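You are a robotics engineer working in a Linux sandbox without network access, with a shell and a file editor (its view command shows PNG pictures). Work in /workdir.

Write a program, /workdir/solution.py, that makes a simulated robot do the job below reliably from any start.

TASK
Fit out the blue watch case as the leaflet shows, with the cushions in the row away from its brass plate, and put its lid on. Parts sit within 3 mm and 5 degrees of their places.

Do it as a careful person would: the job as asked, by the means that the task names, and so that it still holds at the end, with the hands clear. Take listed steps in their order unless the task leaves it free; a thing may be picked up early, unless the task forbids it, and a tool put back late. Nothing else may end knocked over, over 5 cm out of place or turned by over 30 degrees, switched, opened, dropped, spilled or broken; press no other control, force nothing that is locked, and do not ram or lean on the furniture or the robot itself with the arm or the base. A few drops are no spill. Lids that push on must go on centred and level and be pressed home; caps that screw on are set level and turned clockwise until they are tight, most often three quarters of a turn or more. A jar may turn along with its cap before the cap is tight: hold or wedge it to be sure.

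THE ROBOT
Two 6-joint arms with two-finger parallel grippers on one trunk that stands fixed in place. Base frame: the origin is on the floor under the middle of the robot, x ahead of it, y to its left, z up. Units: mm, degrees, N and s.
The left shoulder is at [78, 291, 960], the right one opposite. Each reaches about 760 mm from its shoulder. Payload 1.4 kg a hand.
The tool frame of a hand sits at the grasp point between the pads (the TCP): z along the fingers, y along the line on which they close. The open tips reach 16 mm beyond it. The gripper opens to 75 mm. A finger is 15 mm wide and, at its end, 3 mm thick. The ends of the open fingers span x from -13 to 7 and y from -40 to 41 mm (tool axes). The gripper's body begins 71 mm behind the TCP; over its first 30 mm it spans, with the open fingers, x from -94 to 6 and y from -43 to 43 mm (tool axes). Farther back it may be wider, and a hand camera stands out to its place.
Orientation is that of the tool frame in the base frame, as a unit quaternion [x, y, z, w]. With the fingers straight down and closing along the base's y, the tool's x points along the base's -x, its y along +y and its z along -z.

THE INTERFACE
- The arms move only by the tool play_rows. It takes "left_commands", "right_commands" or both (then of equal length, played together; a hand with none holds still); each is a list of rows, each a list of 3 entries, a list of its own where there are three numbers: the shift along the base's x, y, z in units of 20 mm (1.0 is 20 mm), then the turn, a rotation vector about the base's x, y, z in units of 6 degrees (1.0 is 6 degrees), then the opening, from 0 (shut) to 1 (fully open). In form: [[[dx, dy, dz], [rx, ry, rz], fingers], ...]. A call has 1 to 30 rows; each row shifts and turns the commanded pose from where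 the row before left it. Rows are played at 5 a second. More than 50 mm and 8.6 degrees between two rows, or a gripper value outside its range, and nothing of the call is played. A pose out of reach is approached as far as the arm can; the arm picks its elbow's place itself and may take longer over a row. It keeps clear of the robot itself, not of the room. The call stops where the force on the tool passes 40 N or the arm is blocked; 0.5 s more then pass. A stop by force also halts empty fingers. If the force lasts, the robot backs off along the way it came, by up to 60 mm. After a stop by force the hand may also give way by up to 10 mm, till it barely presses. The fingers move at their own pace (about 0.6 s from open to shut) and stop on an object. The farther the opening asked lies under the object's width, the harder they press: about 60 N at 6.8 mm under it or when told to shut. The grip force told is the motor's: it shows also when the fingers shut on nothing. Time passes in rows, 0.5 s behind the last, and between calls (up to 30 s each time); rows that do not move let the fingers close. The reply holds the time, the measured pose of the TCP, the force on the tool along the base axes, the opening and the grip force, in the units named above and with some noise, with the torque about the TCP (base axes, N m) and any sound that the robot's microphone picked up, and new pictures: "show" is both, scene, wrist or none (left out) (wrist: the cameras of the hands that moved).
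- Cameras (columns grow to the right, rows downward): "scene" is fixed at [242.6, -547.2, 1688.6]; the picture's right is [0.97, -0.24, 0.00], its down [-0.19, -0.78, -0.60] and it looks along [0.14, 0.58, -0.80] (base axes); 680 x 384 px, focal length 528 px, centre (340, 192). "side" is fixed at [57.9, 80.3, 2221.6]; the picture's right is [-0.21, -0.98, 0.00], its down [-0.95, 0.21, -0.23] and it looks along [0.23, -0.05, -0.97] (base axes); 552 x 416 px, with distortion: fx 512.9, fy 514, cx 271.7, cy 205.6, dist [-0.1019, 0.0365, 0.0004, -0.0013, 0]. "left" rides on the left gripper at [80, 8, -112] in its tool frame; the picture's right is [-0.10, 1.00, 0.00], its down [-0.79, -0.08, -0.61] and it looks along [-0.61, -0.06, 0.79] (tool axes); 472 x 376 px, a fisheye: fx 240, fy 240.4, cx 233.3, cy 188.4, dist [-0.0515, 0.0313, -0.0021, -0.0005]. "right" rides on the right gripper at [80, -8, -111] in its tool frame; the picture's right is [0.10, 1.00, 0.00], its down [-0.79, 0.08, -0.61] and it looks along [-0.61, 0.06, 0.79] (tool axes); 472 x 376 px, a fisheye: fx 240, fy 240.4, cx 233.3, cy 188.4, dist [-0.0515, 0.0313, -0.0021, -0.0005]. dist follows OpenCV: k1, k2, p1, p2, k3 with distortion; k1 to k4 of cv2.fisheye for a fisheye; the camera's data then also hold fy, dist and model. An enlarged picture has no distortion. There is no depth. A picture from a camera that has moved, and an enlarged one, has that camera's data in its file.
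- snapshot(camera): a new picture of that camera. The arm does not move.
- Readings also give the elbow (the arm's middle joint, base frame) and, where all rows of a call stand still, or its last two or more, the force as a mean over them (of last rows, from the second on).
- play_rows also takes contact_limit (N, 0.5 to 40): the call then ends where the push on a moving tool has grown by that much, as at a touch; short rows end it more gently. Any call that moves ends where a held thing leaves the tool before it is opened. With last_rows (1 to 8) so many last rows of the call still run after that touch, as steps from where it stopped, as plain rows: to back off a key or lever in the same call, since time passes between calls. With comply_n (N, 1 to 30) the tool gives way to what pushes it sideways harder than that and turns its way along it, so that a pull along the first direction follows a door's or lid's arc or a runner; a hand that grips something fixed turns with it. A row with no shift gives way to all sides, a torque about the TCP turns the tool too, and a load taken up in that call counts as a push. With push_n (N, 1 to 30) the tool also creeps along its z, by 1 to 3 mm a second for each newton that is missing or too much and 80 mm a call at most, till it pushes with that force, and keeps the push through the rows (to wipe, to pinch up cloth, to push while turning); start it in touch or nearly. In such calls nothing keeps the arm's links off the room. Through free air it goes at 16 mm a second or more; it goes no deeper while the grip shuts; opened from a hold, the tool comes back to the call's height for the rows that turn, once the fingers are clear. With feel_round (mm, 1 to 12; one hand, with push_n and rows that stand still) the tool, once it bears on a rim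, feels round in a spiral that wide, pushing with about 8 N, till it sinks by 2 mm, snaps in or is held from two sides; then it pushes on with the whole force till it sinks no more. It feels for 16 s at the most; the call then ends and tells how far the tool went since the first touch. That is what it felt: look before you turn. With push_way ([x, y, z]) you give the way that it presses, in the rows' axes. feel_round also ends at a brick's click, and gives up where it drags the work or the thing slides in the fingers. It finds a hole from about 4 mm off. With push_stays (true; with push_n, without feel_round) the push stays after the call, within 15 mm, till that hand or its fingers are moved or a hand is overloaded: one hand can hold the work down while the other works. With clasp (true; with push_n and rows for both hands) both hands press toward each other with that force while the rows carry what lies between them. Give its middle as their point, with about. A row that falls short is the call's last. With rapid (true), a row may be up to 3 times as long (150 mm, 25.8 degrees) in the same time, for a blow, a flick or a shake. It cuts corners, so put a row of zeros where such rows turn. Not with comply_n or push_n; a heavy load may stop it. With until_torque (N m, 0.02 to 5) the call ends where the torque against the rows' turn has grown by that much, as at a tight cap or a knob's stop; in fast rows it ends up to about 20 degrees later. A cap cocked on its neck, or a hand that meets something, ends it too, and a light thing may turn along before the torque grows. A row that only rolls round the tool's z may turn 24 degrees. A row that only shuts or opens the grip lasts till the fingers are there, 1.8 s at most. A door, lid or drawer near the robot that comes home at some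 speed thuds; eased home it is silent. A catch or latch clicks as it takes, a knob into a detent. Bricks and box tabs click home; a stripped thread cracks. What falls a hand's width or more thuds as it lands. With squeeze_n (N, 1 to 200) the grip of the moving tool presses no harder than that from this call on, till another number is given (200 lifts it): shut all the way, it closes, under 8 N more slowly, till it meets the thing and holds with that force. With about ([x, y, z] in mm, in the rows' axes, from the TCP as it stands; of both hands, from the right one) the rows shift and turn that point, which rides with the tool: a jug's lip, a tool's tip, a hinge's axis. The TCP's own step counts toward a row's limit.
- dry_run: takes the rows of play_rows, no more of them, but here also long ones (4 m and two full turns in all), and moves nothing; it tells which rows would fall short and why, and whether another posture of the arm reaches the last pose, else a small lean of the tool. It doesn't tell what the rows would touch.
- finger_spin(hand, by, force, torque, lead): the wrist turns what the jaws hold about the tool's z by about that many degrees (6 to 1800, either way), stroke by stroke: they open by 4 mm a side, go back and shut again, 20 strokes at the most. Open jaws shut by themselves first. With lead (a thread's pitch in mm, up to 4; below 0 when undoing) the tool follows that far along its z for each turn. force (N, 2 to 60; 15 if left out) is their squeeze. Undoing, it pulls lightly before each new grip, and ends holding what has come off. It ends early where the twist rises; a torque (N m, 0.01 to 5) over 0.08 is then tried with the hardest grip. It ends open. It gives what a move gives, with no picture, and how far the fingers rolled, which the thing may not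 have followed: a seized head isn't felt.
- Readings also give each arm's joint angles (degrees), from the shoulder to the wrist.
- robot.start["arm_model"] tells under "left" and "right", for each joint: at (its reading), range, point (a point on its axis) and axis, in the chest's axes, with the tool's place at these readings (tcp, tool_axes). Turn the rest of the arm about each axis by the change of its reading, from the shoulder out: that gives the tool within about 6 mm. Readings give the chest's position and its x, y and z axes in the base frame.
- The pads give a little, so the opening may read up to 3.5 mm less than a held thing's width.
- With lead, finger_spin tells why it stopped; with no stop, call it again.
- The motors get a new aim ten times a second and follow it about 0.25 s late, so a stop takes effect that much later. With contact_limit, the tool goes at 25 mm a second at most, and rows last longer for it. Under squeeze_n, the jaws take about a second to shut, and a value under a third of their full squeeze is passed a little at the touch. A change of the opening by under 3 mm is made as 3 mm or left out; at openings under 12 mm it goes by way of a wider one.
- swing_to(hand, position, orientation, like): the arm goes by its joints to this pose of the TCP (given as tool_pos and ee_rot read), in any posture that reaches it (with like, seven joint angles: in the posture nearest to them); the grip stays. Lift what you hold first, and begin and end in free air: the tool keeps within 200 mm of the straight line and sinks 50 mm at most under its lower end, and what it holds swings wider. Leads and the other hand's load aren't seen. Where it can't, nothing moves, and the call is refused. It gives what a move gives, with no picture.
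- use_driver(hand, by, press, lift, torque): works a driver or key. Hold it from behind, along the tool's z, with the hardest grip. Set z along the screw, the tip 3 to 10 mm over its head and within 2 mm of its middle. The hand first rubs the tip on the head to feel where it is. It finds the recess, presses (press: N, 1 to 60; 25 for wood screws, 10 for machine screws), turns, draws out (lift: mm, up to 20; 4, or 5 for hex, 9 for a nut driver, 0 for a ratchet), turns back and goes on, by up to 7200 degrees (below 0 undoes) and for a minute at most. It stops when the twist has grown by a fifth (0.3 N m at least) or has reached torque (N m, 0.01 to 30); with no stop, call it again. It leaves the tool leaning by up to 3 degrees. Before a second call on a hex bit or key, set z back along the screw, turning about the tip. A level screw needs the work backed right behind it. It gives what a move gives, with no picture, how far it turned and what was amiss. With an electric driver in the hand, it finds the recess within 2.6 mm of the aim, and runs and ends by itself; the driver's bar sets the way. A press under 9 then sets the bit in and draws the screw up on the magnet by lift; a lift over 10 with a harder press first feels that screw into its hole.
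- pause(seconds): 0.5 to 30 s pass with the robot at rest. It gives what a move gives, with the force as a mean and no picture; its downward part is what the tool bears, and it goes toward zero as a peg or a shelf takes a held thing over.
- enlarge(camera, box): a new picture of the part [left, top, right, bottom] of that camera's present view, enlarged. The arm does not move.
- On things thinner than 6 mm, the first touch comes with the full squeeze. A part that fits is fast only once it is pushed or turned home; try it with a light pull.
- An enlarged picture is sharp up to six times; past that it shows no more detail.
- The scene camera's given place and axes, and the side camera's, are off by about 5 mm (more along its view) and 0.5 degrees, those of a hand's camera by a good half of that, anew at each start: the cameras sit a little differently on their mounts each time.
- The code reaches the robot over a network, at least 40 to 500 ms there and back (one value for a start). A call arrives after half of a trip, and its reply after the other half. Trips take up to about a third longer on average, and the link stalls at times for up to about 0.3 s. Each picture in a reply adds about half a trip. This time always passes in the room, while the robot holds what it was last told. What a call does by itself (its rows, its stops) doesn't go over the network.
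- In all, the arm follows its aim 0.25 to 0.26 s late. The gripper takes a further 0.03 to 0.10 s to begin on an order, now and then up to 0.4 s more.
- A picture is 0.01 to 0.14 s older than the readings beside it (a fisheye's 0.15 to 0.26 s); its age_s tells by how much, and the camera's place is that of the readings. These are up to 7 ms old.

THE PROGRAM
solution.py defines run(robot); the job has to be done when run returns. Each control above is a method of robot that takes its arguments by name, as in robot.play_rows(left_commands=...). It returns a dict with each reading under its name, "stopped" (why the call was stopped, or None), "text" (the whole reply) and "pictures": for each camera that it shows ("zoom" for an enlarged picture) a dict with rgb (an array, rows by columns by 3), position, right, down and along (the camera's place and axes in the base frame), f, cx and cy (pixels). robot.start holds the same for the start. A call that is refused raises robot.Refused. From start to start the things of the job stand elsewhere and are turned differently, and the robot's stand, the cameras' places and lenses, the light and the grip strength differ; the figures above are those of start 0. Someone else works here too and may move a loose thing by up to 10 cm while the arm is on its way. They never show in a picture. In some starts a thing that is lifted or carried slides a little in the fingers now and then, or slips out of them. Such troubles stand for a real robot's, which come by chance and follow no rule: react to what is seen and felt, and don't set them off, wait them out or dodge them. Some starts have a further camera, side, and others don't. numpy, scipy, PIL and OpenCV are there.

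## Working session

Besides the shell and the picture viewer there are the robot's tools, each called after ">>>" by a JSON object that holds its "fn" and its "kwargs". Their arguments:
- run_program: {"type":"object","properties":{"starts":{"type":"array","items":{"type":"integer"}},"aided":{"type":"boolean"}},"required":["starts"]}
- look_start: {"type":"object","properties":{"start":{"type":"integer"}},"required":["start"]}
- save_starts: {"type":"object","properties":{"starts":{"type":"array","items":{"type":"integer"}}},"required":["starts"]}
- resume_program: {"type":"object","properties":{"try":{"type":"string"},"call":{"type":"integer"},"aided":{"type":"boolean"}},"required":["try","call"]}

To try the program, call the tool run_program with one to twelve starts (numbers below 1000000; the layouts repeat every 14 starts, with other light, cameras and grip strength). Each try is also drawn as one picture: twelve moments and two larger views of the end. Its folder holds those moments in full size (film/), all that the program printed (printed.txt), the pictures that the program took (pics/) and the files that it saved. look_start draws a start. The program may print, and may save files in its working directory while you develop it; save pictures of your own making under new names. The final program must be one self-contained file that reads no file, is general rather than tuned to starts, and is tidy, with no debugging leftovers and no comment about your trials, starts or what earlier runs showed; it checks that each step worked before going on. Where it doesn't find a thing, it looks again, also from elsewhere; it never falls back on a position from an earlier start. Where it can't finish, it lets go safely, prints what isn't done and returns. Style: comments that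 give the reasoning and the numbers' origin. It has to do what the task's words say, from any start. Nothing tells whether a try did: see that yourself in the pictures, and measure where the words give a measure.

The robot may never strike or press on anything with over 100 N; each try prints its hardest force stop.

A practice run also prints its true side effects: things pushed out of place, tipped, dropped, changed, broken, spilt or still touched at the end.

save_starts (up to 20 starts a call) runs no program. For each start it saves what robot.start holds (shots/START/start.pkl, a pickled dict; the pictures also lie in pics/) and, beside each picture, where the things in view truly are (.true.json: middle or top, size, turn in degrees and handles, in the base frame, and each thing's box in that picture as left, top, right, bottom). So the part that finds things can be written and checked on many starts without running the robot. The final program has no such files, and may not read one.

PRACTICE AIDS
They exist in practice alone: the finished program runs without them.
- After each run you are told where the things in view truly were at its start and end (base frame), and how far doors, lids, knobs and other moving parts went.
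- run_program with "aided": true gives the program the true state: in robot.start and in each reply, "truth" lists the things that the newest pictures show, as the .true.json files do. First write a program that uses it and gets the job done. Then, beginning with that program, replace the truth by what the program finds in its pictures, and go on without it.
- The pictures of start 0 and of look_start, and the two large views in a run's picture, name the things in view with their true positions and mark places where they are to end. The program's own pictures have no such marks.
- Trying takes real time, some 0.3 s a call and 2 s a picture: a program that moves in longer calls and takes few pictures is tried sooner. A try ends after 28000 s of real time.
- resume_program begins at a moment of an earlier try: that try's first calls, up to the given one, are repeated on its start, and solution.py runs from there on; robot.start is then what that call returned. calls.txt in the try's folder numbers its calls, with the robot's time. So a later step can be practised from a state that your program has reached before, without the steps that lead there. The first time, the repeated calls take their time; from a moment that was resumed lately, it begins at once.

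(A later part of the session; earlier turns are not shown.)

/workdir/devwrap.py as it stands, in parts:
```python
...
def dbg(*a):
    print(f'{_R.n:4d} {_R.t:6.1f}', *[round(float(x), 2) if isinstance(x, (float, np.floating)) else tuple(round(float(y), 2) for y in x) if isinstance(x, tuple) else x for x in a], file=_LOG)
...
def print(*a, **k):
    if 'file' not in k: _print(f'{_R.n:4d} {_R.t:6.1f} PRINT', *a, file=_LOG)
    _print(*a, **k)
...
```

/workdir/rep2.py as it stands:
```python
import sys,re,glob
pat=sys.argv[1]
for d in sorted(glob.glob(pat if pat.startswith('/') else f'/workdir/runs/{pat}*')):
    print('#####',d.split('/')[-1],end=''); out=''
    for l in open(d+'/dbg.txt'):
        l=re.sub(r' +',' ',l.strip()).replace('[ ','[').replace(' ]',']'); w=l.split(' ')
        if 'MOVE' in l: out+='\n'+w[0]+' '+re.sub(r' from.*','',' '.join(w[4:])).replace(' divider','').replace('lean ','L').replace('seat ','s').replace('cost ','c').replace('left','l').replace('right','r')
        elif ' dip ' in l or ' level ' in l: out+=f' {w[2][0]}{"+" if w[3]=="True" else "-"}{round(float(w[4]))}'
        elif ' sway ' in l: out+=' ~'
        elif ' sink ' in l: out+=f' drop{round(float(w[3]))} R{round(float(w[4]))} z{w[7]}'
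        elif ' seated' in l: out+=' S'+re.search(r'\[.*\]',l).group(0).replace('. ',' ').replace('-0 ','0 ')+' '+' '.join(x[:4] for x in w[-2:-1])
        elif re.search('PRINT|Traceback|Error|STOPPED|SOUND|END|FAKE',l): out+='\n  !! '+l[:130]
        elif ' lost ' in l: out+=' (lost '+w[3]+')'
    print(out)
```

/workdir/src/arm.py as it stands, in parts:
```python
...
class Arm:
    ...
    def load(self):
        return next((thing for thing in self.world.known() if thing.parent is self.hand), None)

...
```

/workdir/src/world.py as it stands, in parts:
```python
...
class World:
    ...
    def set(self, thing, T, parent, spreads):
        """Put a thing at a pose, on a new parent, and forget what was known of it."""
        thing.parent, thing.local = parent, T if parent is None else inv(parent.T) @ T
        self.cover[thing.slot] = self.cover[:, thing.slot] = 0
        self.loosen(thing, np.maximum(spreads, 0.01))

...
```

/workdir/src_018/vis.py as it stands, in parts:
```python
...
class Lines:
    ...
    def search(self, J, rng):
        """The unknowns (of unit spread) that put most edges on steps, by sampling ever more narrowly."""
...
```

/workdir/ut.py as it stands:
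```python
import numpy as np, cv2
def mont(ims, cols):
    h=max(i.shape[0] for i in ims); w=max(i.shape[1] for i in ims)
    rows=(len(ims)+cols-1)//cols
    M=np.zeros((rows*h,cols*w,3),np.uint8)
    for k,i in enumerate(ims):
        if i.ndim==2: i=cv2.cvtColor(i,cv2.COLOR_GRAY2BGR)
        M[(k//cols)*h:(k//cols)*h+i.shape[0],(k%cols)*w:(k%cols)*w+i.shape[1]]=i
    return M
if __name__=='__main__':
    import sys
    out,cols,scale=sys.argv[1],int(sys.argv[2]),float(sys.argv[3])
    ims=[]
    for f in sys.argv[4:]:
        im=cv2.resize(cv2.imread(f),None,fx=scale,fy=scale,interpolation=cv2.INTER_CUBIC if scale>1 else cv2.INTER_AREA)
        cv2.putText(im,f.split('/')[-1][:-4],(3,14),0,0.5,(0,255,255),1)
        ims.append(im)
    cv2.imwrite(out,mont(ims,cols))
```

View /workdir/runs/019_start1/film.png

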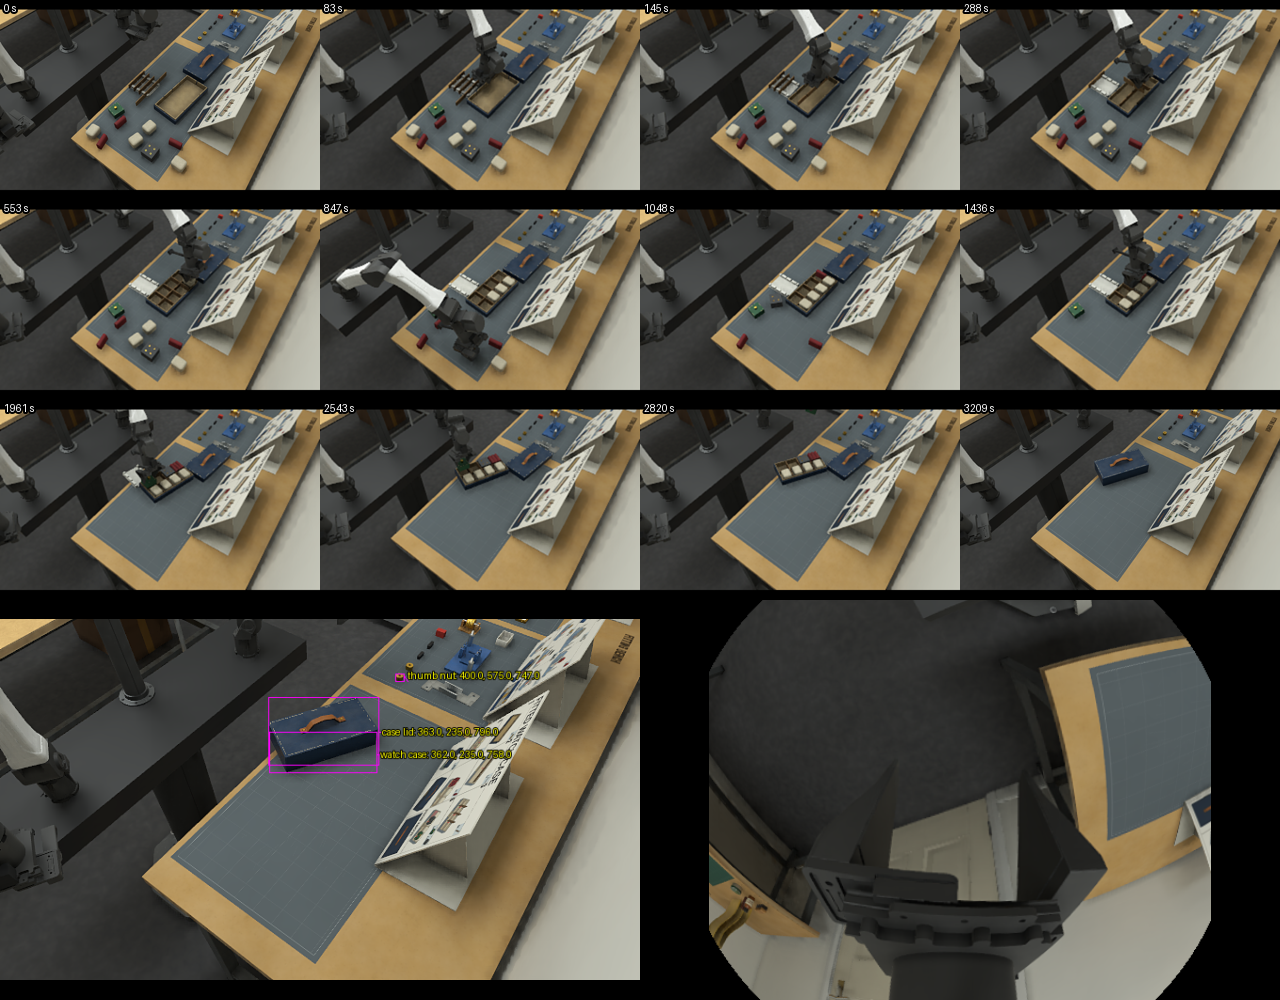

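```bash
cd /workdir; python3 rep2.py 019_start1 2>/dev/null | sed -n '1,/start11/p' | cut -c1-250; python3 rep2.py 019_start6 | cut -c1-220 | head -60
```

```text
##### 019_start1 (lost case) (lost coffer)
26 case l L10 sNone c-14.44
40 long l L10 s0 c0.05 d+23 l+24 drop0 R6 z-0.4 S[0 0 -1.1 0 -0.4 0.] 0.53
84 short l L28 s1 c0.53 d+23 l+23 drop0 R5 z-0.1 S[-0.1 0 0.3 0 0.4 -0.1] 0.75
129 short l L28 s2 c0.53 d+24 l+24 drop0 R5 z0.1 S[0 0 0.4 -0.1 0.3 -0.] 0.85
174 short l L28 s3 c0.65 ~ ~ d+24 l+23 drop0 R6 z-0.6 S[-0.2 0 -0.1 -0.2 0.4 -0.] 0.86
220 cushion r L10 sNone c3.53
239 cushion l L20 s4 c1.01 d+25 l+21 drop10 R0 z9.8 S[0.2 -0.8 0.7 1.8 0.2 -0.1] 0.93
275 cushion r L10 sNone c3.17 (lost cushion)
  !! 280 585.5 PRINT Setback: the cushion has been moved.
285 cushion r L10 sNone c3.25
304 cushion l L20 s5 c0.76 d+24 l+22 drop10 R0 z10.7 S[0.7 -1.4 0 1.7 0.2 0.4] 0.9
340 cushion r L28 sNone c3.28
360 cushion l L20 s6 c0.76 d+26 l+22 drop10 R1 z8.9 S[0.8 -1.2 0 1.8 0.5 -0.5] 0.89
395 pad r L28 sNone c3.45
414 cushion r L54 s7 c6.41 d+27 l+21 drop10 R1 z10.6 S[-0.1 0.2 -0.4 0.4 -0.3 0.2] 0.87
449 roll l L35 s8 c2.34 d+29 l+21 drop15 R2 z14.8 S[0.3 -0.2 0 0.4 0.4 0.1] 0.94
502 roll r L10 sNone c3.67
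526 roll l L28 s9 c1.4 d+28 l+22 drop15 R3 z15.6 S[0 -0.4 0 0.4 0.8 0.1] 0.99
588 roll r L48 sNone c6.64
620 roll l L10 s10 c2.26 d+27 l+23 drop20 R2 z16.2 S[-0.1 0 0 0.1 0 0.2] 0.96
661 pad l L10 s11 c1.76 (lost coffer) d+26 l+21 drop17 R1 z13.4 S[0.2 0.1 1.7 0.9 -0.2 0.1] 0.79
702 coffer l L20 s12 c2.13 d+27 l-25 d+29 l-27 d+28 l-26
  !! 791 1643.6 PRINT Setback: the case has been moved. d+28 l-25 d+28 l-26 d+28
  !! 864 1799.2 PRINT Setback: the case has been moved. d+28 l-26 d+28 l-26 d-29 l-26
  !! 946 1977.5 PRINT Setback: the case has been moved.
  !! 963 2013.5 SOUND heard: thud d-28 (lost holder) l-26 d-29 l-26 d-28 l-26
  !! 1029 2159.3 PRINT Setback: the case has been moved. d+28 l-26 d+28 l-26 d+28 l-30
  !! 1152 2432.4 PRINT Setback: the case has been moved. d+27 l-26 d+27 l-26 d+27 l-25
  !! 1278 2712.4 PRINT Setback: the case has been moved. d+36 l-28 d+36 l-25 d+33 l-25 drop18 R7 z18.2 S[0.5 0.6 -0.8 1.9 0.1 -1.1] 0.79 S[1 0 -1 2.2 0.5 -0.6] 0.9 S[1.2 0.1 -0.9 2 0.1 -0.4] 0.87 S[0 0.7 -0.6 1.4 -0.6 0.1] 0.76 S[0.5 -1 0.4 -0.3 -0.6
1452 lid l L20 s13 c0.49 d+29 l+30 drop0 R5 z0.2 S[0 -0.2 0.7 0.1 0.1 -0.2] 0.87
  !! 1498 3209.1 PRINT The case is fitted out and its lid is on.
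  !! 1498 3209.1 END wall 5687
##### 019_start11 (lost coffer) (lost cushion)
##### 019_start6 (lost case)
20 long l L20 s0 c0.24 d+23 l+25 drop0 R5 z-0.5 S[0.1 2.9 -1 -2.2 -0.8 0.] 0.48 S[3.4 2.6 -5.2 -1.7 -0.9 -0.2] 0.52
  !! 69 119.6 PRINT The long divider sits badly, and is taken out again.
69 long l L20 s0 c1.6 ~ d+22 ~ l-25 ~ drop0 R8 z15.6 ~ d+22 ~ l-28 ~ d+22 ~ ~ l-27 ~ d-21 ~ l-27 ~ d+21 ~ l-25 ~ d+21 ~ l+25 ~ drop0 R10 z14.2 ~ d+21 ~ l-24 ~ drop0 R6 z15.1
  !! 256 479.6 PRINT The long divider does not go in as it is held, and is put back. ~
275 long l L0 s0 c1.64 ~ d-31 l+23 ~ drop0 R5 z14.8 d+23 ~ l+24 ~ ~ drop0 R7 z14.5 ~ d-30 l+25 ~ ~ drop0 R5 z13.9 d+24 ~ l+24 ~ ~ drop0 R5 z14.3 d+23 ~ l+22 ~ ~ ~ drop0 R8 z13.8 ~ d+26 ~ l-29 ~ ~ ~ d-32 ~ l-37
  !! 476 911.3 PRINT The long divider does not go in as it is held, and is put back. ~ ~
495 long l L20 s0 c3.1 ~ d-31 ~ l-39 ~ d-30 ~ l-38 ~ d+22 ~ l-30 ~ d+22 ~ ~ l-26 ~ d+21 ~ l-25 ~ d+21 ~ ~ l-28 ~ d+23 ~ l-25
  !! 665 1278.4 PRINT The long divider does not go in as it is held, and is put back. ~
682 long l L10 s0 c3.22 d+24 ~ l-29 ~ d+23 ~ ~ l-28 d+24 ~ ~ l+27 drop0 R1 z-4.1 S[-0.4 5.3 -1.5 1.8 0.9 0.] 0.54 S[-0.7 5.4 -5.3 1.9 -0.1 0.] 0.69
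  !! 779 1488.4 PRINT The long divider sits badly, and is taken out again.
779 long l L10 s0 c3.22 ~ d+30 ~ l-39 ~ d+24 ~ ~ l-29 d+29 ~ l-37 d+29 ~ l-35 d+28 ~ l+23 drop0 R2 z-3.4 S[0.2 -0.7 -0.9 0.4 0.1 -0.] 0.63
906 short l L28 s1 c0.53 d+23 l+22 drop0 R3 z-0.2 S[0 0 0 0.1 0.5 -0.1] 0.65
951 short l L28 s2 c0.53 ~ d+24 l+24 drop0 R4 z-0.5 S[0.2 0 0.4 -0.1 0.2 -0.] 0.79
997 short l L35 s3 c1.09 ~ d-35 ~ ~ d+25 ~ l-42 d+24 ~ l-42
  !! 1066 2006.4 PRINT Setback: the case has been moved. d+23 l+24 drop0 R4 z-0.6 S[0.1 -0.1 0 0 0.2 0.1] 0.89
1105 cushion r L20 sNone c3.49
1124 cushion l L20 s4 c1.01 d+24 l+17 drop9 R0 z11.2 S[-0.8 -0.7 -0.1 1.8 -0.2 0.2] 0.87
1159 cushion r L28 sNone c3.76
1178 cushion l L20 s5 c0.76 d+27 l+21 drop8 R0 z8.5 S[0.2 -0.6 -0.1 1.9 0.2 -0.4] 0.92
1214 cushion r L35 sNone c4.76
1233 cushion l L28 s6 c1.28 d+25 l+23 drop10 R0 z10.3 S[0.8 -0.9 -0.5 2.2 0.3 -0.6] 0.89
1269 cushion r L35 s7 c2.96 d+26 l+23 drop10 R0 z10.3 S[-0.2 -1.3 -0.3 0 0.2 -0.8] 0.85
1305 roll l L10 s8 c0.88 d+28 l+21 drop10 R2 z9.3 S[-0.3 -0.7 1.2 0.4 -0.2 0.2] 0.95
1368 roll l L35 s9 c2.09 d+29 l-34 d-33 d-32 l-39 d-34 d-34 d-34 d-34
  !! 1476 2690.4 PRINT The roll does not go in as it is held, and is put back.
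1487 roll l L28 s9 c3.22 d+27 l+20 drop10 R1 z9.7 S[-1.3 -0.6 0 -0.1 -0.7 -0.3] 0.93
1530 roll r L10 sNone c4.72
1550 roll l L10 s10 c2.26 d+27 l+23 drop21 R1 z16.3 S[0 0 0.1 0.2 0 -0.5] 0.91
1603 pad l L42 s11 c3.23 d+28 l-34 d+31 l-36 d+31 l-36 d+31 l-31 d+31 l-34 d-33 d-31
  !! 1760 3172.1 PRINT Setback: the case has been moved. d+30 l-36 d+31 l-36 d+31 l-35 d+31 l-35 d-31
  !! 1871 3358.3 PRINT Setback: the case has been moved. d+31 l-36 d+31 l-35 d-31 l-36 d-31 l-36 d-35 d-36 d-36
  !! 1992 3561.6 PRINT The pad does not go in as it is held, and is put back.
2001 pad r L10 sNone c3.26 (lost holder)
2020 pad l L10 s11 c0.88 d+27 l+21 drop12 R1 z11.2 S[-0.4 -0.4 0.3 -0.1 -0.6 -0.4] 0.86
2063 coffer r L20 s12 c2.14 d+29 l-31 d+28 l-31 d+28 l-31 d+27 l-30 d+29 l-31
  !! 2199 3939.1 PRINT Setback: the case has been moved. d+28 l-30 d+27 l-31 d+27 l-31 d+28 l-32
  !! 2302 4119.2 PRINT Setback: the case has been moved. d+27 l-30 d+28 l-30 d+27 l-30 d+27 l-30
  !! 2406 4301.1 PRINT Setback: the case has been moved. d+28 l-29 d+27 l-32 d+29 l-30 d+27 l-30 (lost holder)
  !! 2509 4480.5 PRINT Setback: the case has been moved. d+28 l-30 d+28 l-33 d+28 l-29 d+28 l-29
  !! 2658 4760.6 SOUND heard: thud d+32
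  !! 2675 4792.1 PRINT Setback: the case has been moved. d+31 l-31 d+33 l-28 d+30 l-28 d+33 l-29 d+35 l-29 d+37 l-27 d+36 l-29
  !! 2908 5261.1 PRINT The coffer does not go in as it is held, and is put back.
2963 coffer r L10 s12 c1.88 d+29 l+22 drop16 R3 z16.2 S[2.6 0.8 -1.5 1.4 0.8 0.9] 0.41
  !! 3008 5449.8 PRINT The cushion sits badly, and is taken out again. S[3 1.5 -2.6 1 0.4 2.] 0.5
  !! 3008 5449.8 PRINT The cushion sits badly, and is taken out again. S[-1.6 2.3 -3.2 2.2 0.7 2.3] 0.51
  !! 3008 5449.8 PRINT The cushion sits badly, and is taken out again. S[0.4 0 -0.7 1.7 -1.3 -1.] 0.71 S[-0.1 0.3 0 0 -0.9 -0.2] 1.0 S[-0.5 -0.8 7.5 1.2 1.6 -0.4] 0.37
  !! 3008 5449.8 PRINT The roll sits badly, and is taken out again. S[-0.1 0.5 6 2.3 -2.6 0.3] 0.53
  !! 3008 5449.8 PRINT The roll sits badly, and is taken out again. S[-1.4 0.3 0.5 0 0.8 0.4] 0.93 S[0.2 -1.2 0.4 -0.6 1 0.3] 0.95
3054 cushion l L0 sNone c5.66
  !! 3063 5562.3 PRINT Setback: the grip on the cushion missed.
3111 cushion r L0 sNone c5.93
  !! 3118 5672.2 PRINT Setback: the grip on the cushion missed.
3167 cushion l L0 sNone c7.1
  !! 3175 5788.5 PRINT Setback: the grip on the cushion missed.
3222 cushion l L0 sNone c7.13
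  !! 3230 5899.6 PRINT Setback: the grip on the cushion missed.
3278 cushion r L0 sNone c7.09
  !! 3285 6009.7 PRINT Setback: the grip on the cushion missed.
  !! 3290 6020.4 PRINT Not in place: cushion, cushion, cushion, roll, roll, lid.
```

```bash
cd /workdir; cat > lg.py <<'EOF'
import sys,re
d,a,b=sys.argv[1],int(sys.argv[2]),int(sys.argv[3])
for l in open(f'/workdir/runs/{d}/dbg.txt'):
    w=l.split()
    if w and w[0].isdigit() and a<=int(w[0])<=b and 'checkpoint' not in l and (len(sys.argv)<5 or re.search(sys.argv[4],l)):
        l=re.sub(r'np.float64\(([^)]*)\)',lambda m:m.group(1)[:4],l); l=re.sub(r' +',' ',' '.join(l.split(None,2)[::2]).strip()).replace('[ ','[').replace(' ]',']').replace(', ',',')
        print(l[:170])
EOF
python3 lg.py 019_start1 661 760; ls runs/019_start1/o07*
```

```text
661 seated roll [-0.1 0. 0. 0.1 -0. 0.2] 0.96 23.45
661 === MOVE pad left lean 10 seat 11 cost 1.76 from [401.5 -13.6 740.2] to [-30. -30. 6.] wall 2135
664 refit coffer 25 0.43 (0.43,61.15) [-0. 0.1 0. -0. 0. -0.3]
664 lost coffer [361. -107.7 740.7]
666 grip error [1.2 -0. -0.7 -0. -0.1 0.3]
669 gap 54.2 55 in hand [-1.7 -0.1 -3.4 0.1 -0.6 0.]
673 held [0. 0. -0. 0. -0.1 0.] (0.68,93.27) gap 54.2
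676 refit pad 50 0.62 (0.66,93.72) [-0.1 -0.1 0.2 -0. -0. 0.]
676 held [-0.6 -0. -0.4 -0. -0.9 -0.] (0.62,94.76) gap 54.2
677 step (45.07,-3.0,1.0) h 46.9 64.8 R 0.7 [0.34,0.01,0.04] low [-0.3 -0.5] high [-0.1 -0.7]
678 step (42.14,-3.0,1.0) h 46.1 64.3 R 0.6 [0.47,-0.01,0.0] low [0. 1.1] high [0.1 0.9]
679 step (39.21,-3.0,1.0) h 41.1 59.3 R 1.4 [0.81,0.04,0.06] low [0.1 1.1] high [0.1 1.]
680 step (36.29,-3.0,1.0) h 37.9 56.1 R 0.7 [0.52,0.01,0.02] low [-0.1 0.8] high [-0.1 0.7]
681 step (33.36,-3.0,1.0) h 34.2 52.2 R 0.7 [0.49,0.0,0.03] low [0.3 0.2] high [0.4 0.1]
682 step (30.43,-3.0,1.0) h 30.8 48.9 R 0.9 [0.79,-0.01,0.01] low [0.3 0.2] high [0.4 0.1]
683 step (27.5,-3.0,1.0) h 25.7 43.2 R 1.6 [1.29,-0.01,0.04] low [-0. -1.4] high [0. -1.3]
683 dip True 25.75 [0. 0.] -3
684 step (27.5,-1.17,1.0) h 25.1 43.2 R 2.2 [1.36,-0.06,0.08] low [2.1 0.4] high [2.1 0.4]
685 step (27.5,0.67,1.0) h 24.0 42.1 R 0.8 [0.48,-0.03,0.03] low [1.1 2.] high [0.8 2.1]
686 step (27.5,2.5,1.0) h 23.9 42.5 R 0.4 [0.26,0.01,0.01] low [2. 3.9] high [1.8 3.8]
688 held [0.9 0. 0.6 -0. 1.2 -0.1] (0.73,80.8) gap 54.2
690 step (26.69,2.5,0.88) h 27.6 44.7 R 1.4 [0.85,-0.07,0.02] low [2. 2.7] high [1.8 2.5]
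691 step (25.88,2.5,0.75) h 27.9 42.7 R 1.1 [0.42,-0.08,0.0] low [1.6 2.8] high [1.5 2.5]
692 step (25.06,2.5,0.62) h 27.7 39.9 R 1.7 [0.94,-0.09,-0.01] low [1.2 2.6] high [1.2 2.4]
693 step (24.25,2.5,0.5) h 24.7 34.6 R 1.3 [0.77,-0.06,0.02] low [1.6 2.7] high [1.7 2.5]
694 step (23.44,2.5,0.38) h 24.2 31.5 R 1.0 [0.66,-0.04,-0.02] low [1.1 2.2] high [1.1 2.]
695 step (22.62,2.5,0.25) h 22.7 27.5 R 1.2 [0.56,-0.08,-0.03] low [0.2 1.7] high [-0. 1.9]
696 step (21.81,2.5,0.12) h 21.7 24.2 R 1.4 [0.88,-0.07,-0.01] low [0.4 1.2] high [0.4 1.2]
697 step (21.0,2.5,0.0) h 20.3 20.8 R 1.1 [0.75,-0.04,0.0] low [0. 0.7] high [0. 0.6]
697 level True 20.77 [0. 0.] 2.5
698 step (21.0,0.83,0.0) h 19.2 19.6 R 1.4 [0.97,-0.05,0.0] low [-1.4 -1.] high [-1.3 -1.]
698 sink 17.0 1.37 [-2.2 -1.8 13.4 -0.2 0.2 -0.]
702 seated pad [0.2 0.1 1.7 0.9 -0.2 0.1] 0.79 63.29
702 === MOVE coffer left lean 20 seat 12 cost 2.13 from [361.2 -106.8 740.] to [90. -30. 6.] wall 2289
707 grip error [-1.4 1.9 -1.2 0.4 0.3 -0.3]
710 gap 54.2 55 in hand [-2.5 -0. -1.4 -0. 0.2 -0.1]
714 held [-0.1 -0.1 0.1 -0.1 0.4 0.] (0.81,95.84) gap 54.2
717 held [0.4 -0. -0.2 0. 0.3 0.] (0.76,89.0) gap 54.2
718 step (45.07,-3.0,1.0) h 48.0 66.3 R 0.5 [0.07,-0.03,0.05] low [-0.5 1.3] high [-1.1 1.7]
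719 step (42.14,-3.0,1.0) h 46.5 65.2 R 0.6 [0.55,0.01,0.0] low [-0.1 1.8] high [-0.5 1.9]
720 step (39.21,-3.0,1.0) h 41.0 59.5 R 0.7 [0.46,0.03,0.02] low [-0.1 0.6] high [-0.5 0.8]
721 step (36.29,-3.0,1.0) h 35.2 52.8 R 0.6 [0.07,-0.04,0.05] low [-0.2 -0.5] high [-0.4 -0.3]
722 step (33.36,-3.0,1.0) h 35.2 53.3 R 0.7 [0.23,-0.04,0.04] low [0.4 1.8] high [0.5 1.6]
723 step (30.43,-3.0,1.0) h 31.2 49.4 R 0.6 [0.38,0.01,0.03] low [-0. 0.8] high [0.2 0.5]
724 step (27.5,-3.0,1.0) h 26.8 44.2 R 1.2 [0.72,-0.04,0.04] low [-0.6 -1.8] high [-0.4 -1.9]
724 dip True 26.84 [0. 0.] -3
725 step (27.5,-1.17,1.0) h 25.4 43.1 R 0.7 [0.38,-0.01,0.04] low [0.2 0.4] high [0.3 0.4]
726 step (27.5,0.67,1.0) h 24.2 42.3 R -0.1 [-0.31,0.01,0.02] low [1.9 2.5] high [1.9 2.4]
727 step (27.5,2.5,1.0) h 25.4 44.4 R 0.5 [0.22,-0.03,0.02] low [2.2 4.3] high [1.9 4.1]
729 held [0.1 -0. -0.1 -0. -0. 0.1] (0.78,74.87) gap 54.2
731 step (26.69,2.5,0.88) h 30.1 47.3 R 1.0 [0.42,-0.05,-0.06] low [1.3 2.2] high [1. 2.1]
732 step (25.88,2.5,0.75) h 29.1 43.7 R 0.9 [0.54,-0.05,-0.01] low [2.2 2.] high [2.1 1.8]
733 step (25.06,2.5,0.62) h 27.7 40.0 R 1.3 [1.05,-0.02,-0.02] low [1.2 2.5] high [1.3 2.3]
734 step (24.25,2.5,0.5) h 25.0 34.3 R 1.3 [0.73,-0.05,-0.05] low [1.6 2.3] high [1.6 2.2]
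735 step (23.44,2.5,0.38) h 24.0 31.6 R 1.0 [0.79,-0.01,-0.02] low [1. 2.5] high [1. 2.3]
736 step (22.62,2.5,0.25) h 23.4 28.5 R 0.9 [0.45,-0.06,0.0] low [1.7 2.1] high [1.8 2.]
737 step (21.81,2.5,0.12) h 23.8 26.4 R 2.2 [1.49,-0.08,-0.04] low [1.5 1.7] high [1.6 1.6]
738 step (21.0,2.5,0.0) h 25.0 25.3 R 5.7 [4.21,-0.19,0.02] low [1.6 1.1] high [1.8 0.9]
738 level False 25.31 [0. 0.] 2.5
742 held [0.1 0. 0. 0. 0.2 -0.] (0.8,90.16) gap 54.2
743 step (45.07,-3.0,1.0) h 44.6 61.5 R 0.7 [-0.02,-0.01,0.09] low [-2.8 -2.4] high [-3.2 -1.7]
744 step (42.14,-3.0,1.0) h 44.4 62.1 R 1.0 [0.21,0.03,0.09] low [-1.4 -0.4] high [-1.7 -0.1]
745 step (39.21,-3.0,1.0) h 43.7 62.3 R 0.6 [0.27,-0.02,0.03] low [-0. 1.7] high [-0.2 1.7]
746 step (36.29,-3.0,1.0) h 38.6 57.1 R 0.9 [0.41,-0.03,0.05] low [-0.2 0.5] high [-0.3 0.3]
747 step (33.36,-3.0,1.0) h 33.4 51.9 R 1.3 [0.8,-0.03,0.06] low [-0.2 0.2] high [-0.3 0.1]
748 step (30.43,-3.0,1.0) h 29.1 46.5 R 1.2 [0.3,-0.03,0.11] low [-0.1 -2.1] high [0.1 -2.2]
749 step (27.5,-3.0,1.0) h 29.1 46.7 R 1.4 [0.9,-0.01,0.06] low [-0.6 -0.9] high [-0.6 -0.8]
749 dip True 29.05 [0. 0.] -3
750 step (27.5,-0.83,1.0) h 29.1 47.0 R 1.1 [0.29,-0.05,0.09] low [1. 2.4] high [1. 2.4]
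751 step (27.5,1.33,1.0) h 28.5 47.5 R 3.7 [2.7,-0.11,0.06] low [3.1 4.8] high [3. 4.5]
752 step (27.5,3.5,1.0) h 26.5 45.2 R 0.7 [0.18,0.0,0.07] low [2.1 2.8] high [2.2 2.4]
754 held [-0. 0. -0.2 -0. -0.2 0.1] (0.77,75.4) gap 54.2
756 step (26.69,3.5,0.88) h 29.5 46.7 R 0.4 [-0.15,-0.04,0.05] low [1.3 2.7] high [1.1 2.5]
757 step (25.88,3.5,0.75) h 29.0 43.5 R 1.0 [0.67,-0.04,0.02] low [2.1 2.1] high [2.1 1.8]
758 step (25.06,3.5,0.62) h 27.1 39.2 R 1.2 [0.85,-0.04,0.02] low [1.9 2.4] high [2. 2.1]
759 step (24.25,3.5,0.5) h 24.8 34.6 R 1.3 [0.8,-0.04,0.04] low [2. 2.3] high [2.2 2.]
760 step (23.44,3.5,0.38) h 24.1 31.7 R 1.2 [0.73,-0.05,0.03] low [1.9 1.9] high [2. 1.7]
runs/019_start1/o0702.jpg
runs/019_start1/o0705.jpg
runs/019_start1/o0710.jpg
runs/019_start1/o0714.jpg
runs/019_start1/o0717.jpg
runs/019_start1/o0729.jpg
runs/019_start1/o0742.jpg
runs/019_start1/o0754.jpg
runs/019_start1/o0766.jpg
runs/019_start1/o0779.jpg
runs/019_start1/o0791.jpg
runs/019_start1/o0799.jpg
```

```bash
cd /workdir; python3 lg.py 019_start6 2063 2105 | cut -c1-130; python3 ut.py v/m1.png 3 0.55 runs/019_start6/o20[6789]*.jpg runs/019_start6/o210*.jpg; ls runs/019_start6/o20[6789]*.jpg runs/019_start6/o210*.jpg
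```

```text
2063 seated pad [-0.4 -0.4 0.3 -0.1 -0.6 -0.4] 0.86 64.21
2063 === MOVE coffer right lean 20 seat 12 cost 2.14 from [431. -109.8 740.2] to [90. -30. 6.] wall 6324
2069 grip error [-2.7 1.2 -2.7 -0.1 0.4 0.5]
2072 gap 54.5 55 in hand [0.6 -0.1 -4.6 0.6 1.1 -0.]
2077 held [0.2 -0. 0.2 -0.1 0.5 -0.] (0.85,110.75) gap 54.5
2080 held [0.5 0. -0.2 0. 0.4 0.] (0.77,101.2) gap 54.5
2081 step (45.07,-3.0,1.0) h 46.5 64.5 R 0.6 [0.38,-0.01,-0.02] low [0.4 1.5] high [0.7 1.7]
2082 step (42.14,-3.0,1.0) h 45.1 63.5 R 0.6 [0.28,-0.04,-0.01] low [0.1 1.5] high [0.3 1.5]
2083 step (39.21,-3.0,1.0) h 43.6 62.5 R 0.8 [0.54,-0.01,0.03] low [-1.3 1.] high [-1. 0.9]
2084 step (36.29,-3.0,1.0) h 37.9 56.1 R 0.9 [0.49,-0.03,-0.04] low [-0.1 0.2] high [0.1 0.3]
2085 step (33.36,-3.0,1.0) h 33.3 51.1 R 1.0 [0.58,0.0,-0.05] low [0. 0.2] high [0.2 0.4]
2086 step (30.43,-3.0,1.0) h 30.9 48.6 R 0.8 [0.43,-0.01,-0.05] low [-0. -0.1] high [0. 0.]
2087 step (27.5,-3.0,1.0) h 29.3 47.1 R 0.4 [0.3,-0.01,-0.01] low [-0.3 0.1] high [-0.1 0.3]
2087 dip True 29.29 [0. 0.] -3
2088 step (27.5,-1.17,1.0) h 25.9 43.3 R 0.9 [0.55,-0.04,0.01] low [-0.1 0.2] high [-0.2 0.3]
2089 step (27.5,0.67,1.0) h 24.0 42.6 R 0.4 [0.16,0.01,-0.03] low [-1.8 2.4] high [-1.8 2.2]
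2090 step (27.5,2.5,1.0) h 24.2 43.6 R 0.8 [0.33,0.0,-0.06] low [-3.9 4.1] high [-3.7 3.8]
2092 held [0.1 0. -0.2 0. 0. -0.1] (0.82,82.43) gap 54.5
2094 step (26.69,2.5,0.88) h 30.9 47.8 R 0.7 [0.37,-0.01,-0.04] low [-2. 2.4] high [-1.7 2.3]
2095 step (25.88,2.5,0.75) h 30.1 44.9 R 1.3 [0.62,0.01,-0.08] low [-2.1 2.4] high [-1.9 2.3]
2096 step (25.06,2.5,0.62) h 27.8 39.8 R 1.4 [0.85,0.02,-0.07] low [-2.7 2.3] high [-2.5 2.3]
2097 step (24.25,2.5,0.5) h 26.5 36.6 R 1.3 [0.96,0.01,-0.04] low [-2.2 2.3] high [-2.2 2.1]
2098 step (23.44,2.5,0.38) h 25.8 33.3 R 1.9 [1.36,-0.02,-0.06] low [-2.3 2.2] high [-2.3 2.1]
2099 step (22.62,2.5,0.25) h 26.2 31.4 R 2.8 [2.27,-0.06,-0.01] low [-2.3 1.9] high [-2.2 1.9]
2099 level False 31.38 [0. 0.] 2.5
2103 held [-0.1 0. 0.3 -0.1 0.1 -0.] (0.72,105.05) gap 54.5
2104 step (45.07,-3.0,1.0) h 44.5 60.9 R -0.2 [-0.37,-0.02,-0.01] low [3.8 -3.8] high [3.2 -3.9]
2105 step (42.14,-3.0,1.0) h 45.5 63.2 R 0.4 [0.0,0.0,-0.05] low [1.3 -0.5] high [1.3 -0.5]
runs/019_start6/o2063.jpg
runs/019_start6/o2067.jpg
runs/019_start6/o2072.jpg
runs/019_start6/o2077.jpg
runs/019_start6/o2080.jpg
runs/019_start6/o2092.jpg
runs/019_start6/o2103.jpg
```

View /workdir/v/m1.png

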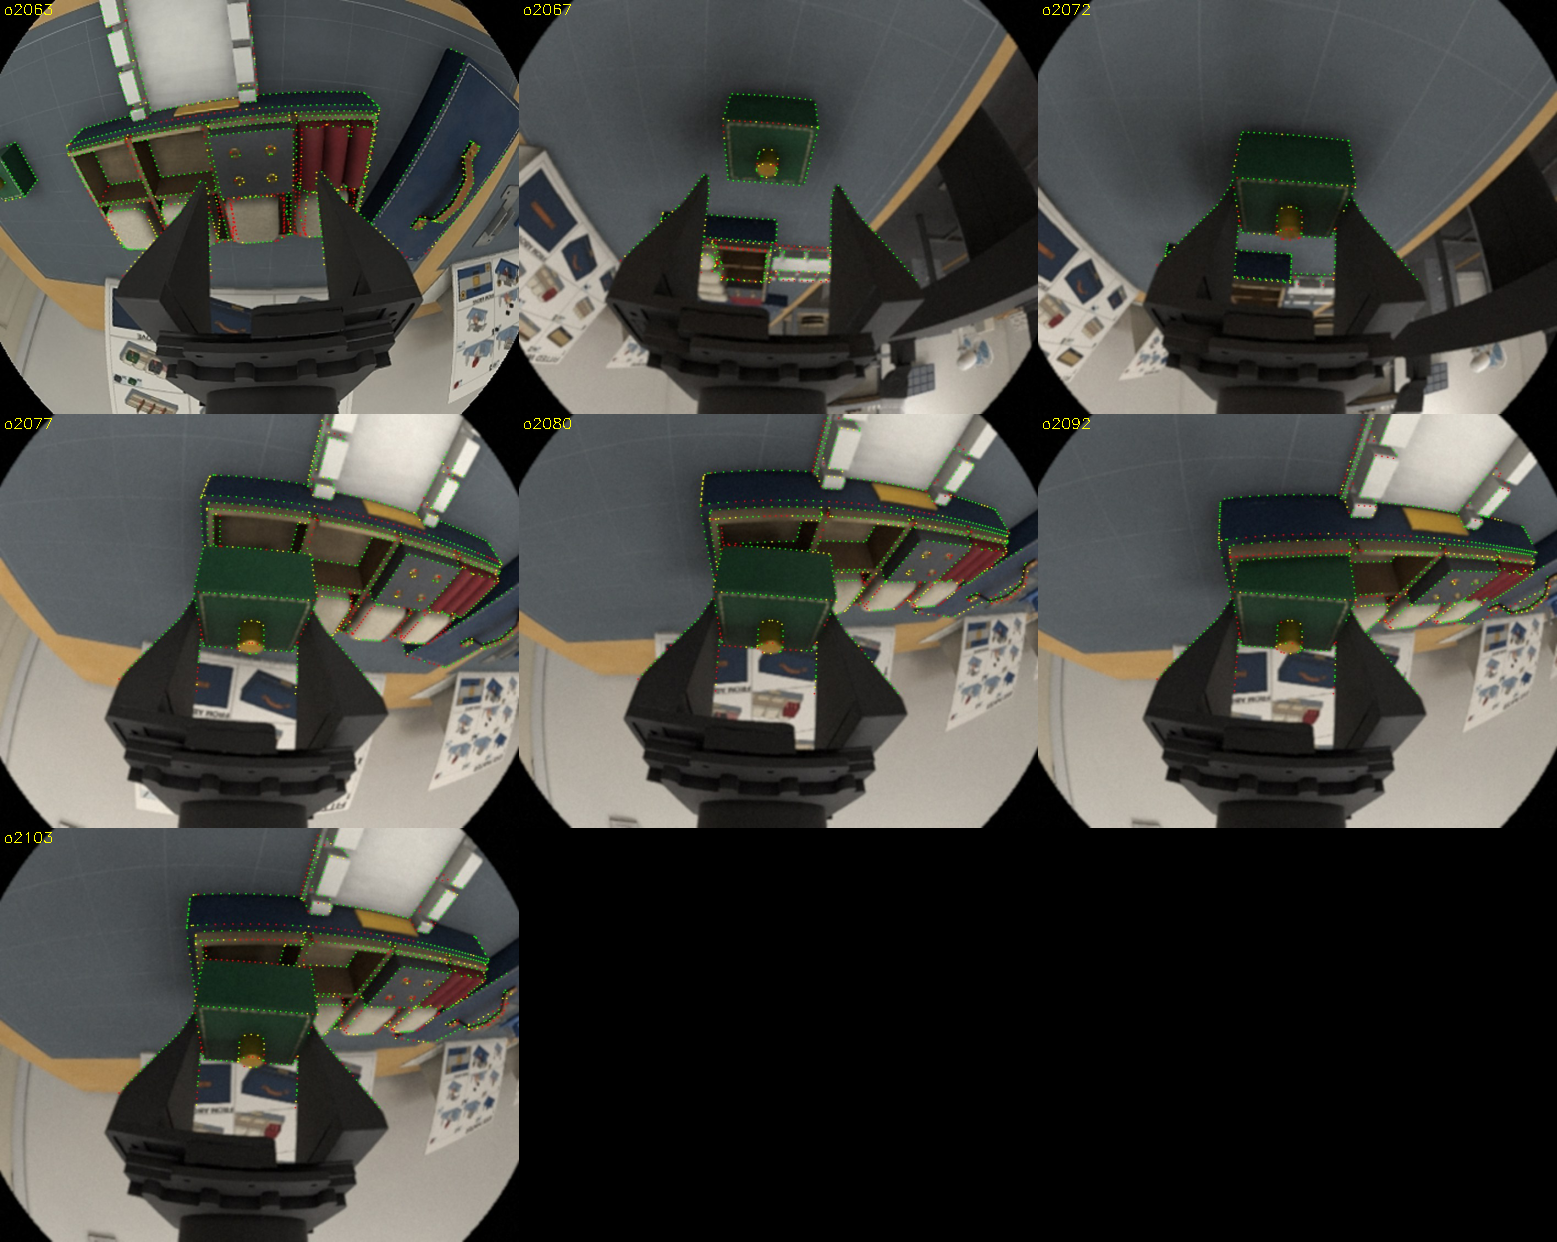

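```bash
cd /workdir; python3 - <<'EOF'
import json,glob
seen=set()
for f in glob.glob('shots/3/pics/*.true.json'):
    for t in json.load(open(f))['things']:
        if t['name'] not in seen: seen.add(t['name']); print({k:v for k,v in t.items() if k!='box'})
EOF
python3 lg.py 019_start3 772 806 | cut -c1-130; python3 lg.py 019_start6 1603 1640 | cut -c1-130; python3 ut.py v/m1.png 3 0.55 runs/019_start3/o07[789]*.jpg runs/019_start6/o16[0123]*.jpg;
```

```text
{'name': 'watch case', 'centre': [564.0, 156.0, 758.0], 'size': [253.0, 134.0, 36.0], 'yaw': -101.0, 'tilt': 0, 'foot_top_z': [740.0, 776.0]}
{'name': 'long divider', 'centre': [417.0, 134.0, 762.0], 'size': [242.0, 4.0, 28.0], 'yaw': -97.0, 'tilt': 0, 'foot_top_z': [748.0, 776.0]}
{'name': 'short divider', 'centre': [385.0, 137.0, 762.0], 'size': [122.0, 4.0, 28.0], 'yaw': -97.0, 'tilt': 0, 'foot_top_z': [748.0, 776.0]}
{'name': 'watch cushion', 'centre': [681.0, -65.0, 761.0], 'size': [44.0, 55.0, 42.0], 'yaw': -58.0, 'tilt': 0, 'foot_top_z': [740.0, 782.0]}
{'name': 'ring roll', 'centre': [579.0, -209.0, 760.0], 'size': [18.0, 55.0, 41.0], 'yaw': -114.0, 'tilt': 0, 'foot_top_z': [740.0, 781.0]}
{'name': 'cufflink pad', 'centre': [345.0, 275.0, 760.0], 'size': [55.0, 55.0, 40.0], 'yaw': -30.0, 'tilt': 0, 'foot_top_z': [740.0, 780.0]}
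{'name': 'stud coffer', 'centre': [403.0, -50.0, 761.0], 'size': [55.0, 55.0, 43.0], 'yaw': 72.0, 'tilt': 0, 'foot_top_z': [740.0, 783.0]}
{'name': 'case lid', 'centre': [470.0, 421.0, 767.0], 'size': [253.0, 133.0, 55.0], 'yaw': -8.0, 'tilt': 0, 'foot_top_z': [740.0, 795.0]}
{'name': 'divider holder', 'centre': [369.0, 139.0, 749.0], 'size': [100.0, 120.0, 18.0], 'yaw': -97.0, 'tilt': 0, 'foot_top_z': [740.0, 758.0]}
772 seated cushion [-0.3 -1.6 0.5 1.5 0. -0.1] 0.9 35.1
772 === MOVE roll left lean 35 seat 8 cost 2.62 from [568.1 -34. 739.9] to [-108.6 -30. 6.] wall 2211
777 grip error [0.8 -0.5 -0.9 0.2 -0. 0.]
780 gap 17.5 17.5 in hand [-1.7 0.1 -4.6 -0.9 -0.1 -1.4]
784 held [0.1 -0. -0.6 -0.1 0.9 0.1] (0.7,61.68) gap 17.5
787 refit roll 61 0.61 (0.68,66.34) [1.5 0. -2. 0.3 1.7 0.2]
787 held [0.8 0. -1.2 0.1 0.6 0.1] (0.61,64.34) gap 17.5
788 step (45.07,-3.0,1.0) h 44.3 53.4 R 0.4 [0.01,-0.01,0.05] low [0.2 0.4] high [0.4 0.3]
789 step (42.14,-3.0,1.0) h 43.4 52.9 R 0.9 [0.22,-0.08,0.0] low [0.4 1.4] high [0.6 1.3]
790 step (39.21,-3.0,1.0) h 39.6 48.6 R 0.4 [-0.1,-0.06,0.02] low [0.3 -0.9] high [0.4 -0.9]
791 step (36.29,-3.0,1.0) h 34.7 43.2 R 0.6 [0.15,-0.06,-0.01] low [0. -2.1] high [0.1 -2.1]
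792 step (33.36,-3.0,1.0) h 34.2 43.4 R 1.0 [0.51,-0.04,0.04] low [-0.1 0.7] high [-0.3 0.7]
793 step (30.43,-3.0,1.0) h 30.3 39.5 R 0.5 [0.25,-0.03,0.0] low [-0.1 0.6] high [-0.3 0.6]
794 step (27.5,-3.0,1.0) h 27.2 36.3 R 0.4 [0.2,0.02,0.02] low [-0.4 0.2] high [-0.6 0.2]
794 dip True 27.21 [0. 0.] -3
795 step (27.5,-1.17,1.0) h 26.4 35.3 R 0.8 [0.22,-0.07,0.01] low [0.4 0.6] high [0.3 0.6]
796 step (27.5,0.67,1.0) h 26.2 35.2 R 0.8 [0.58,-0.03,0.0] low [0.3 1.3] high [0.4 1.3]
797 step (27.5,2.5,1.0) h 25.9 35.2 R 0.5 [0.06,-0.06,0.01] low [1.4 2.5] high [1.7 2.4]
799 refit roll 61 0.65 (0.64,54.5) [1.2 -0. -1.6 0.2 1.2 0.1]
799 held [0.6 0. -0.9 0.2 0.7 0.2] (0.65,47.96) gap 17.5
801 step (26.2,2.5,0.8) h 27.1 34.6 R 0.8 [0.2,-0.07,0.01] low [1.7 -1.1] high [1.7 -1.1]
802 step (24.9,2.5,0.6) h 28.4 34.4 R 2.7 [2.02,-0.08,0.0] low [1.2 0.2] high [1.3 0.1]
802 level False 34.44 [0. 0.] 2.5
806 held [-0.1 -0.1 0.1 0.1 0.2 0.] (0.67,61.97) gap 17.5
1603 seated roll [0. 0. 0.1 0.2 0. -0.5] 0.91 14.84
1603 === MOVE pad left lean 42 seat 11 cost 3.23 from [340.9 -241.4 740.8] to [-30. -30. 6.] wall 4874
1609 grip error [0.1 -0.5 -0.1 -0.3 -0. -0.2]
1613 gap 54.5 55 in hand [0.5 0.2 -3.4 -0.4 0.6 -0.9]
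1617 refit pad 20 0.51 (0.58,60.43) [-0.8 0. -3.8 -0. 7.5 0.]
1617 held [0.5 0. -0.2 -0. 0.8 0.] (0.51,67.43) gap 54.5
1621 refit pad 20 0.62 (0.69,74.75) [-1. 0. -2.8 0. 5.8 -0.]
1621 held [0.3 0.1 -1.1 -0.1 1.7 0.2] (0.62,67.99) gap 54.5
1622 step (45.07,-3.0,1.0) h 45.5 63.5 R 0.1 [-0.38,-0.05,0.02] low [0.5 0.8] high [0.6 0.6]
1623 step (42.14,-3.0,1.0) h 42.0 60.0 R 0.4 [-0.2,-0.07,0.03] low [0.4 -0.4] high [0.7 -0.7]
1624 step (39.21,-3.0,1.0) h 38.7 56.0 R 0.3 [-0.15,-0.05,0.01] low [-0.6 -0.8] high [-0.5 -0.7]
1625 step (36.29,-3.0,1.0) h 36.9 54.8 R 0.4 [0.17,-0.03,0.0] low [-0.4 0.4] high [-0.4 0.4]
1626 step (33.36,-3.0,1.0) h 33.5 51.4 R 0.5 [-0.08,-0.06,0.03] low [-0.1 0.6] high [-0.2 0.7]
1627 step (30.43,-3.0,1.0) h 30.0 47.9 R 0.3 [-0.03,-0.04,-0.02] low [-0.1 0.2] high [-0.2 0.3]
1628 step (27.5,-3.0,1.0) h 27.7 45.6 R 0.1 [-0.35,-0.05,0.02] low [-0.6 0.3] high [-0.7 0.4]
1628 dip True 27.75 [0. 0.] -3
1629 step (27.5,-1.17,1.0) h 26.0 43.6 R -0.0 [-0.41,-0.05,0.0] low [0.2 -0.7] high [0.1 -0.5]
1630 step (27.5,0.67,1.0) h 25.2 43.0 R 0.1 [-0.56,-0.08,0.02] low [1.1 0.2] high [1. 0.3]
1631 step (27.5,2.5,1.0) h 25.7 44.0 R 0.0 [-0.38,-0.05,0.01] low [2.2 1.6] high [2. 1.6]
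1633 refit pad 20 0.48 (0.74,44.71) [-0.2 0.1 -3.1 0.1 5.7 0.1]
1633 held [-0.4 0.1 -3.3 0.1 6.1 0.1] (0.74,44.71) gap 54.5
1635 step (26.69,2.5,0.88) h 28.2 45.2 R 0.7 [-0.05,-0.08,0.04] low [2.3 0.2] high [2.4 -0.3]
1636 step (25.88,2.5,0.75) h 27.1 41.4 R 0.6 [-0.08,-0.08,-0.01] low [2.1 0.5] high [2.4 0.]
1637 step (25.06,2.5,0.62) h 26.0 38.0 R 1.3 [0.5,-0.1,0.0] low [1.9 0.8] high [1.9 0.7]
1638 step (24.25,2.5,0.5) h 26.3 35.7 R 1.9 [1.53,-0.05,0.0] low [1.1 1.2] high [1.1 1.1]
1639 step (23.44,2.5,0.38) h 26.7 33.8 R 2.7 [2.2,-0.05,0.04] low [0.2 1.9] high [0.1 2.]
1639 level False 33.76 [0. 0.] 2.5
```

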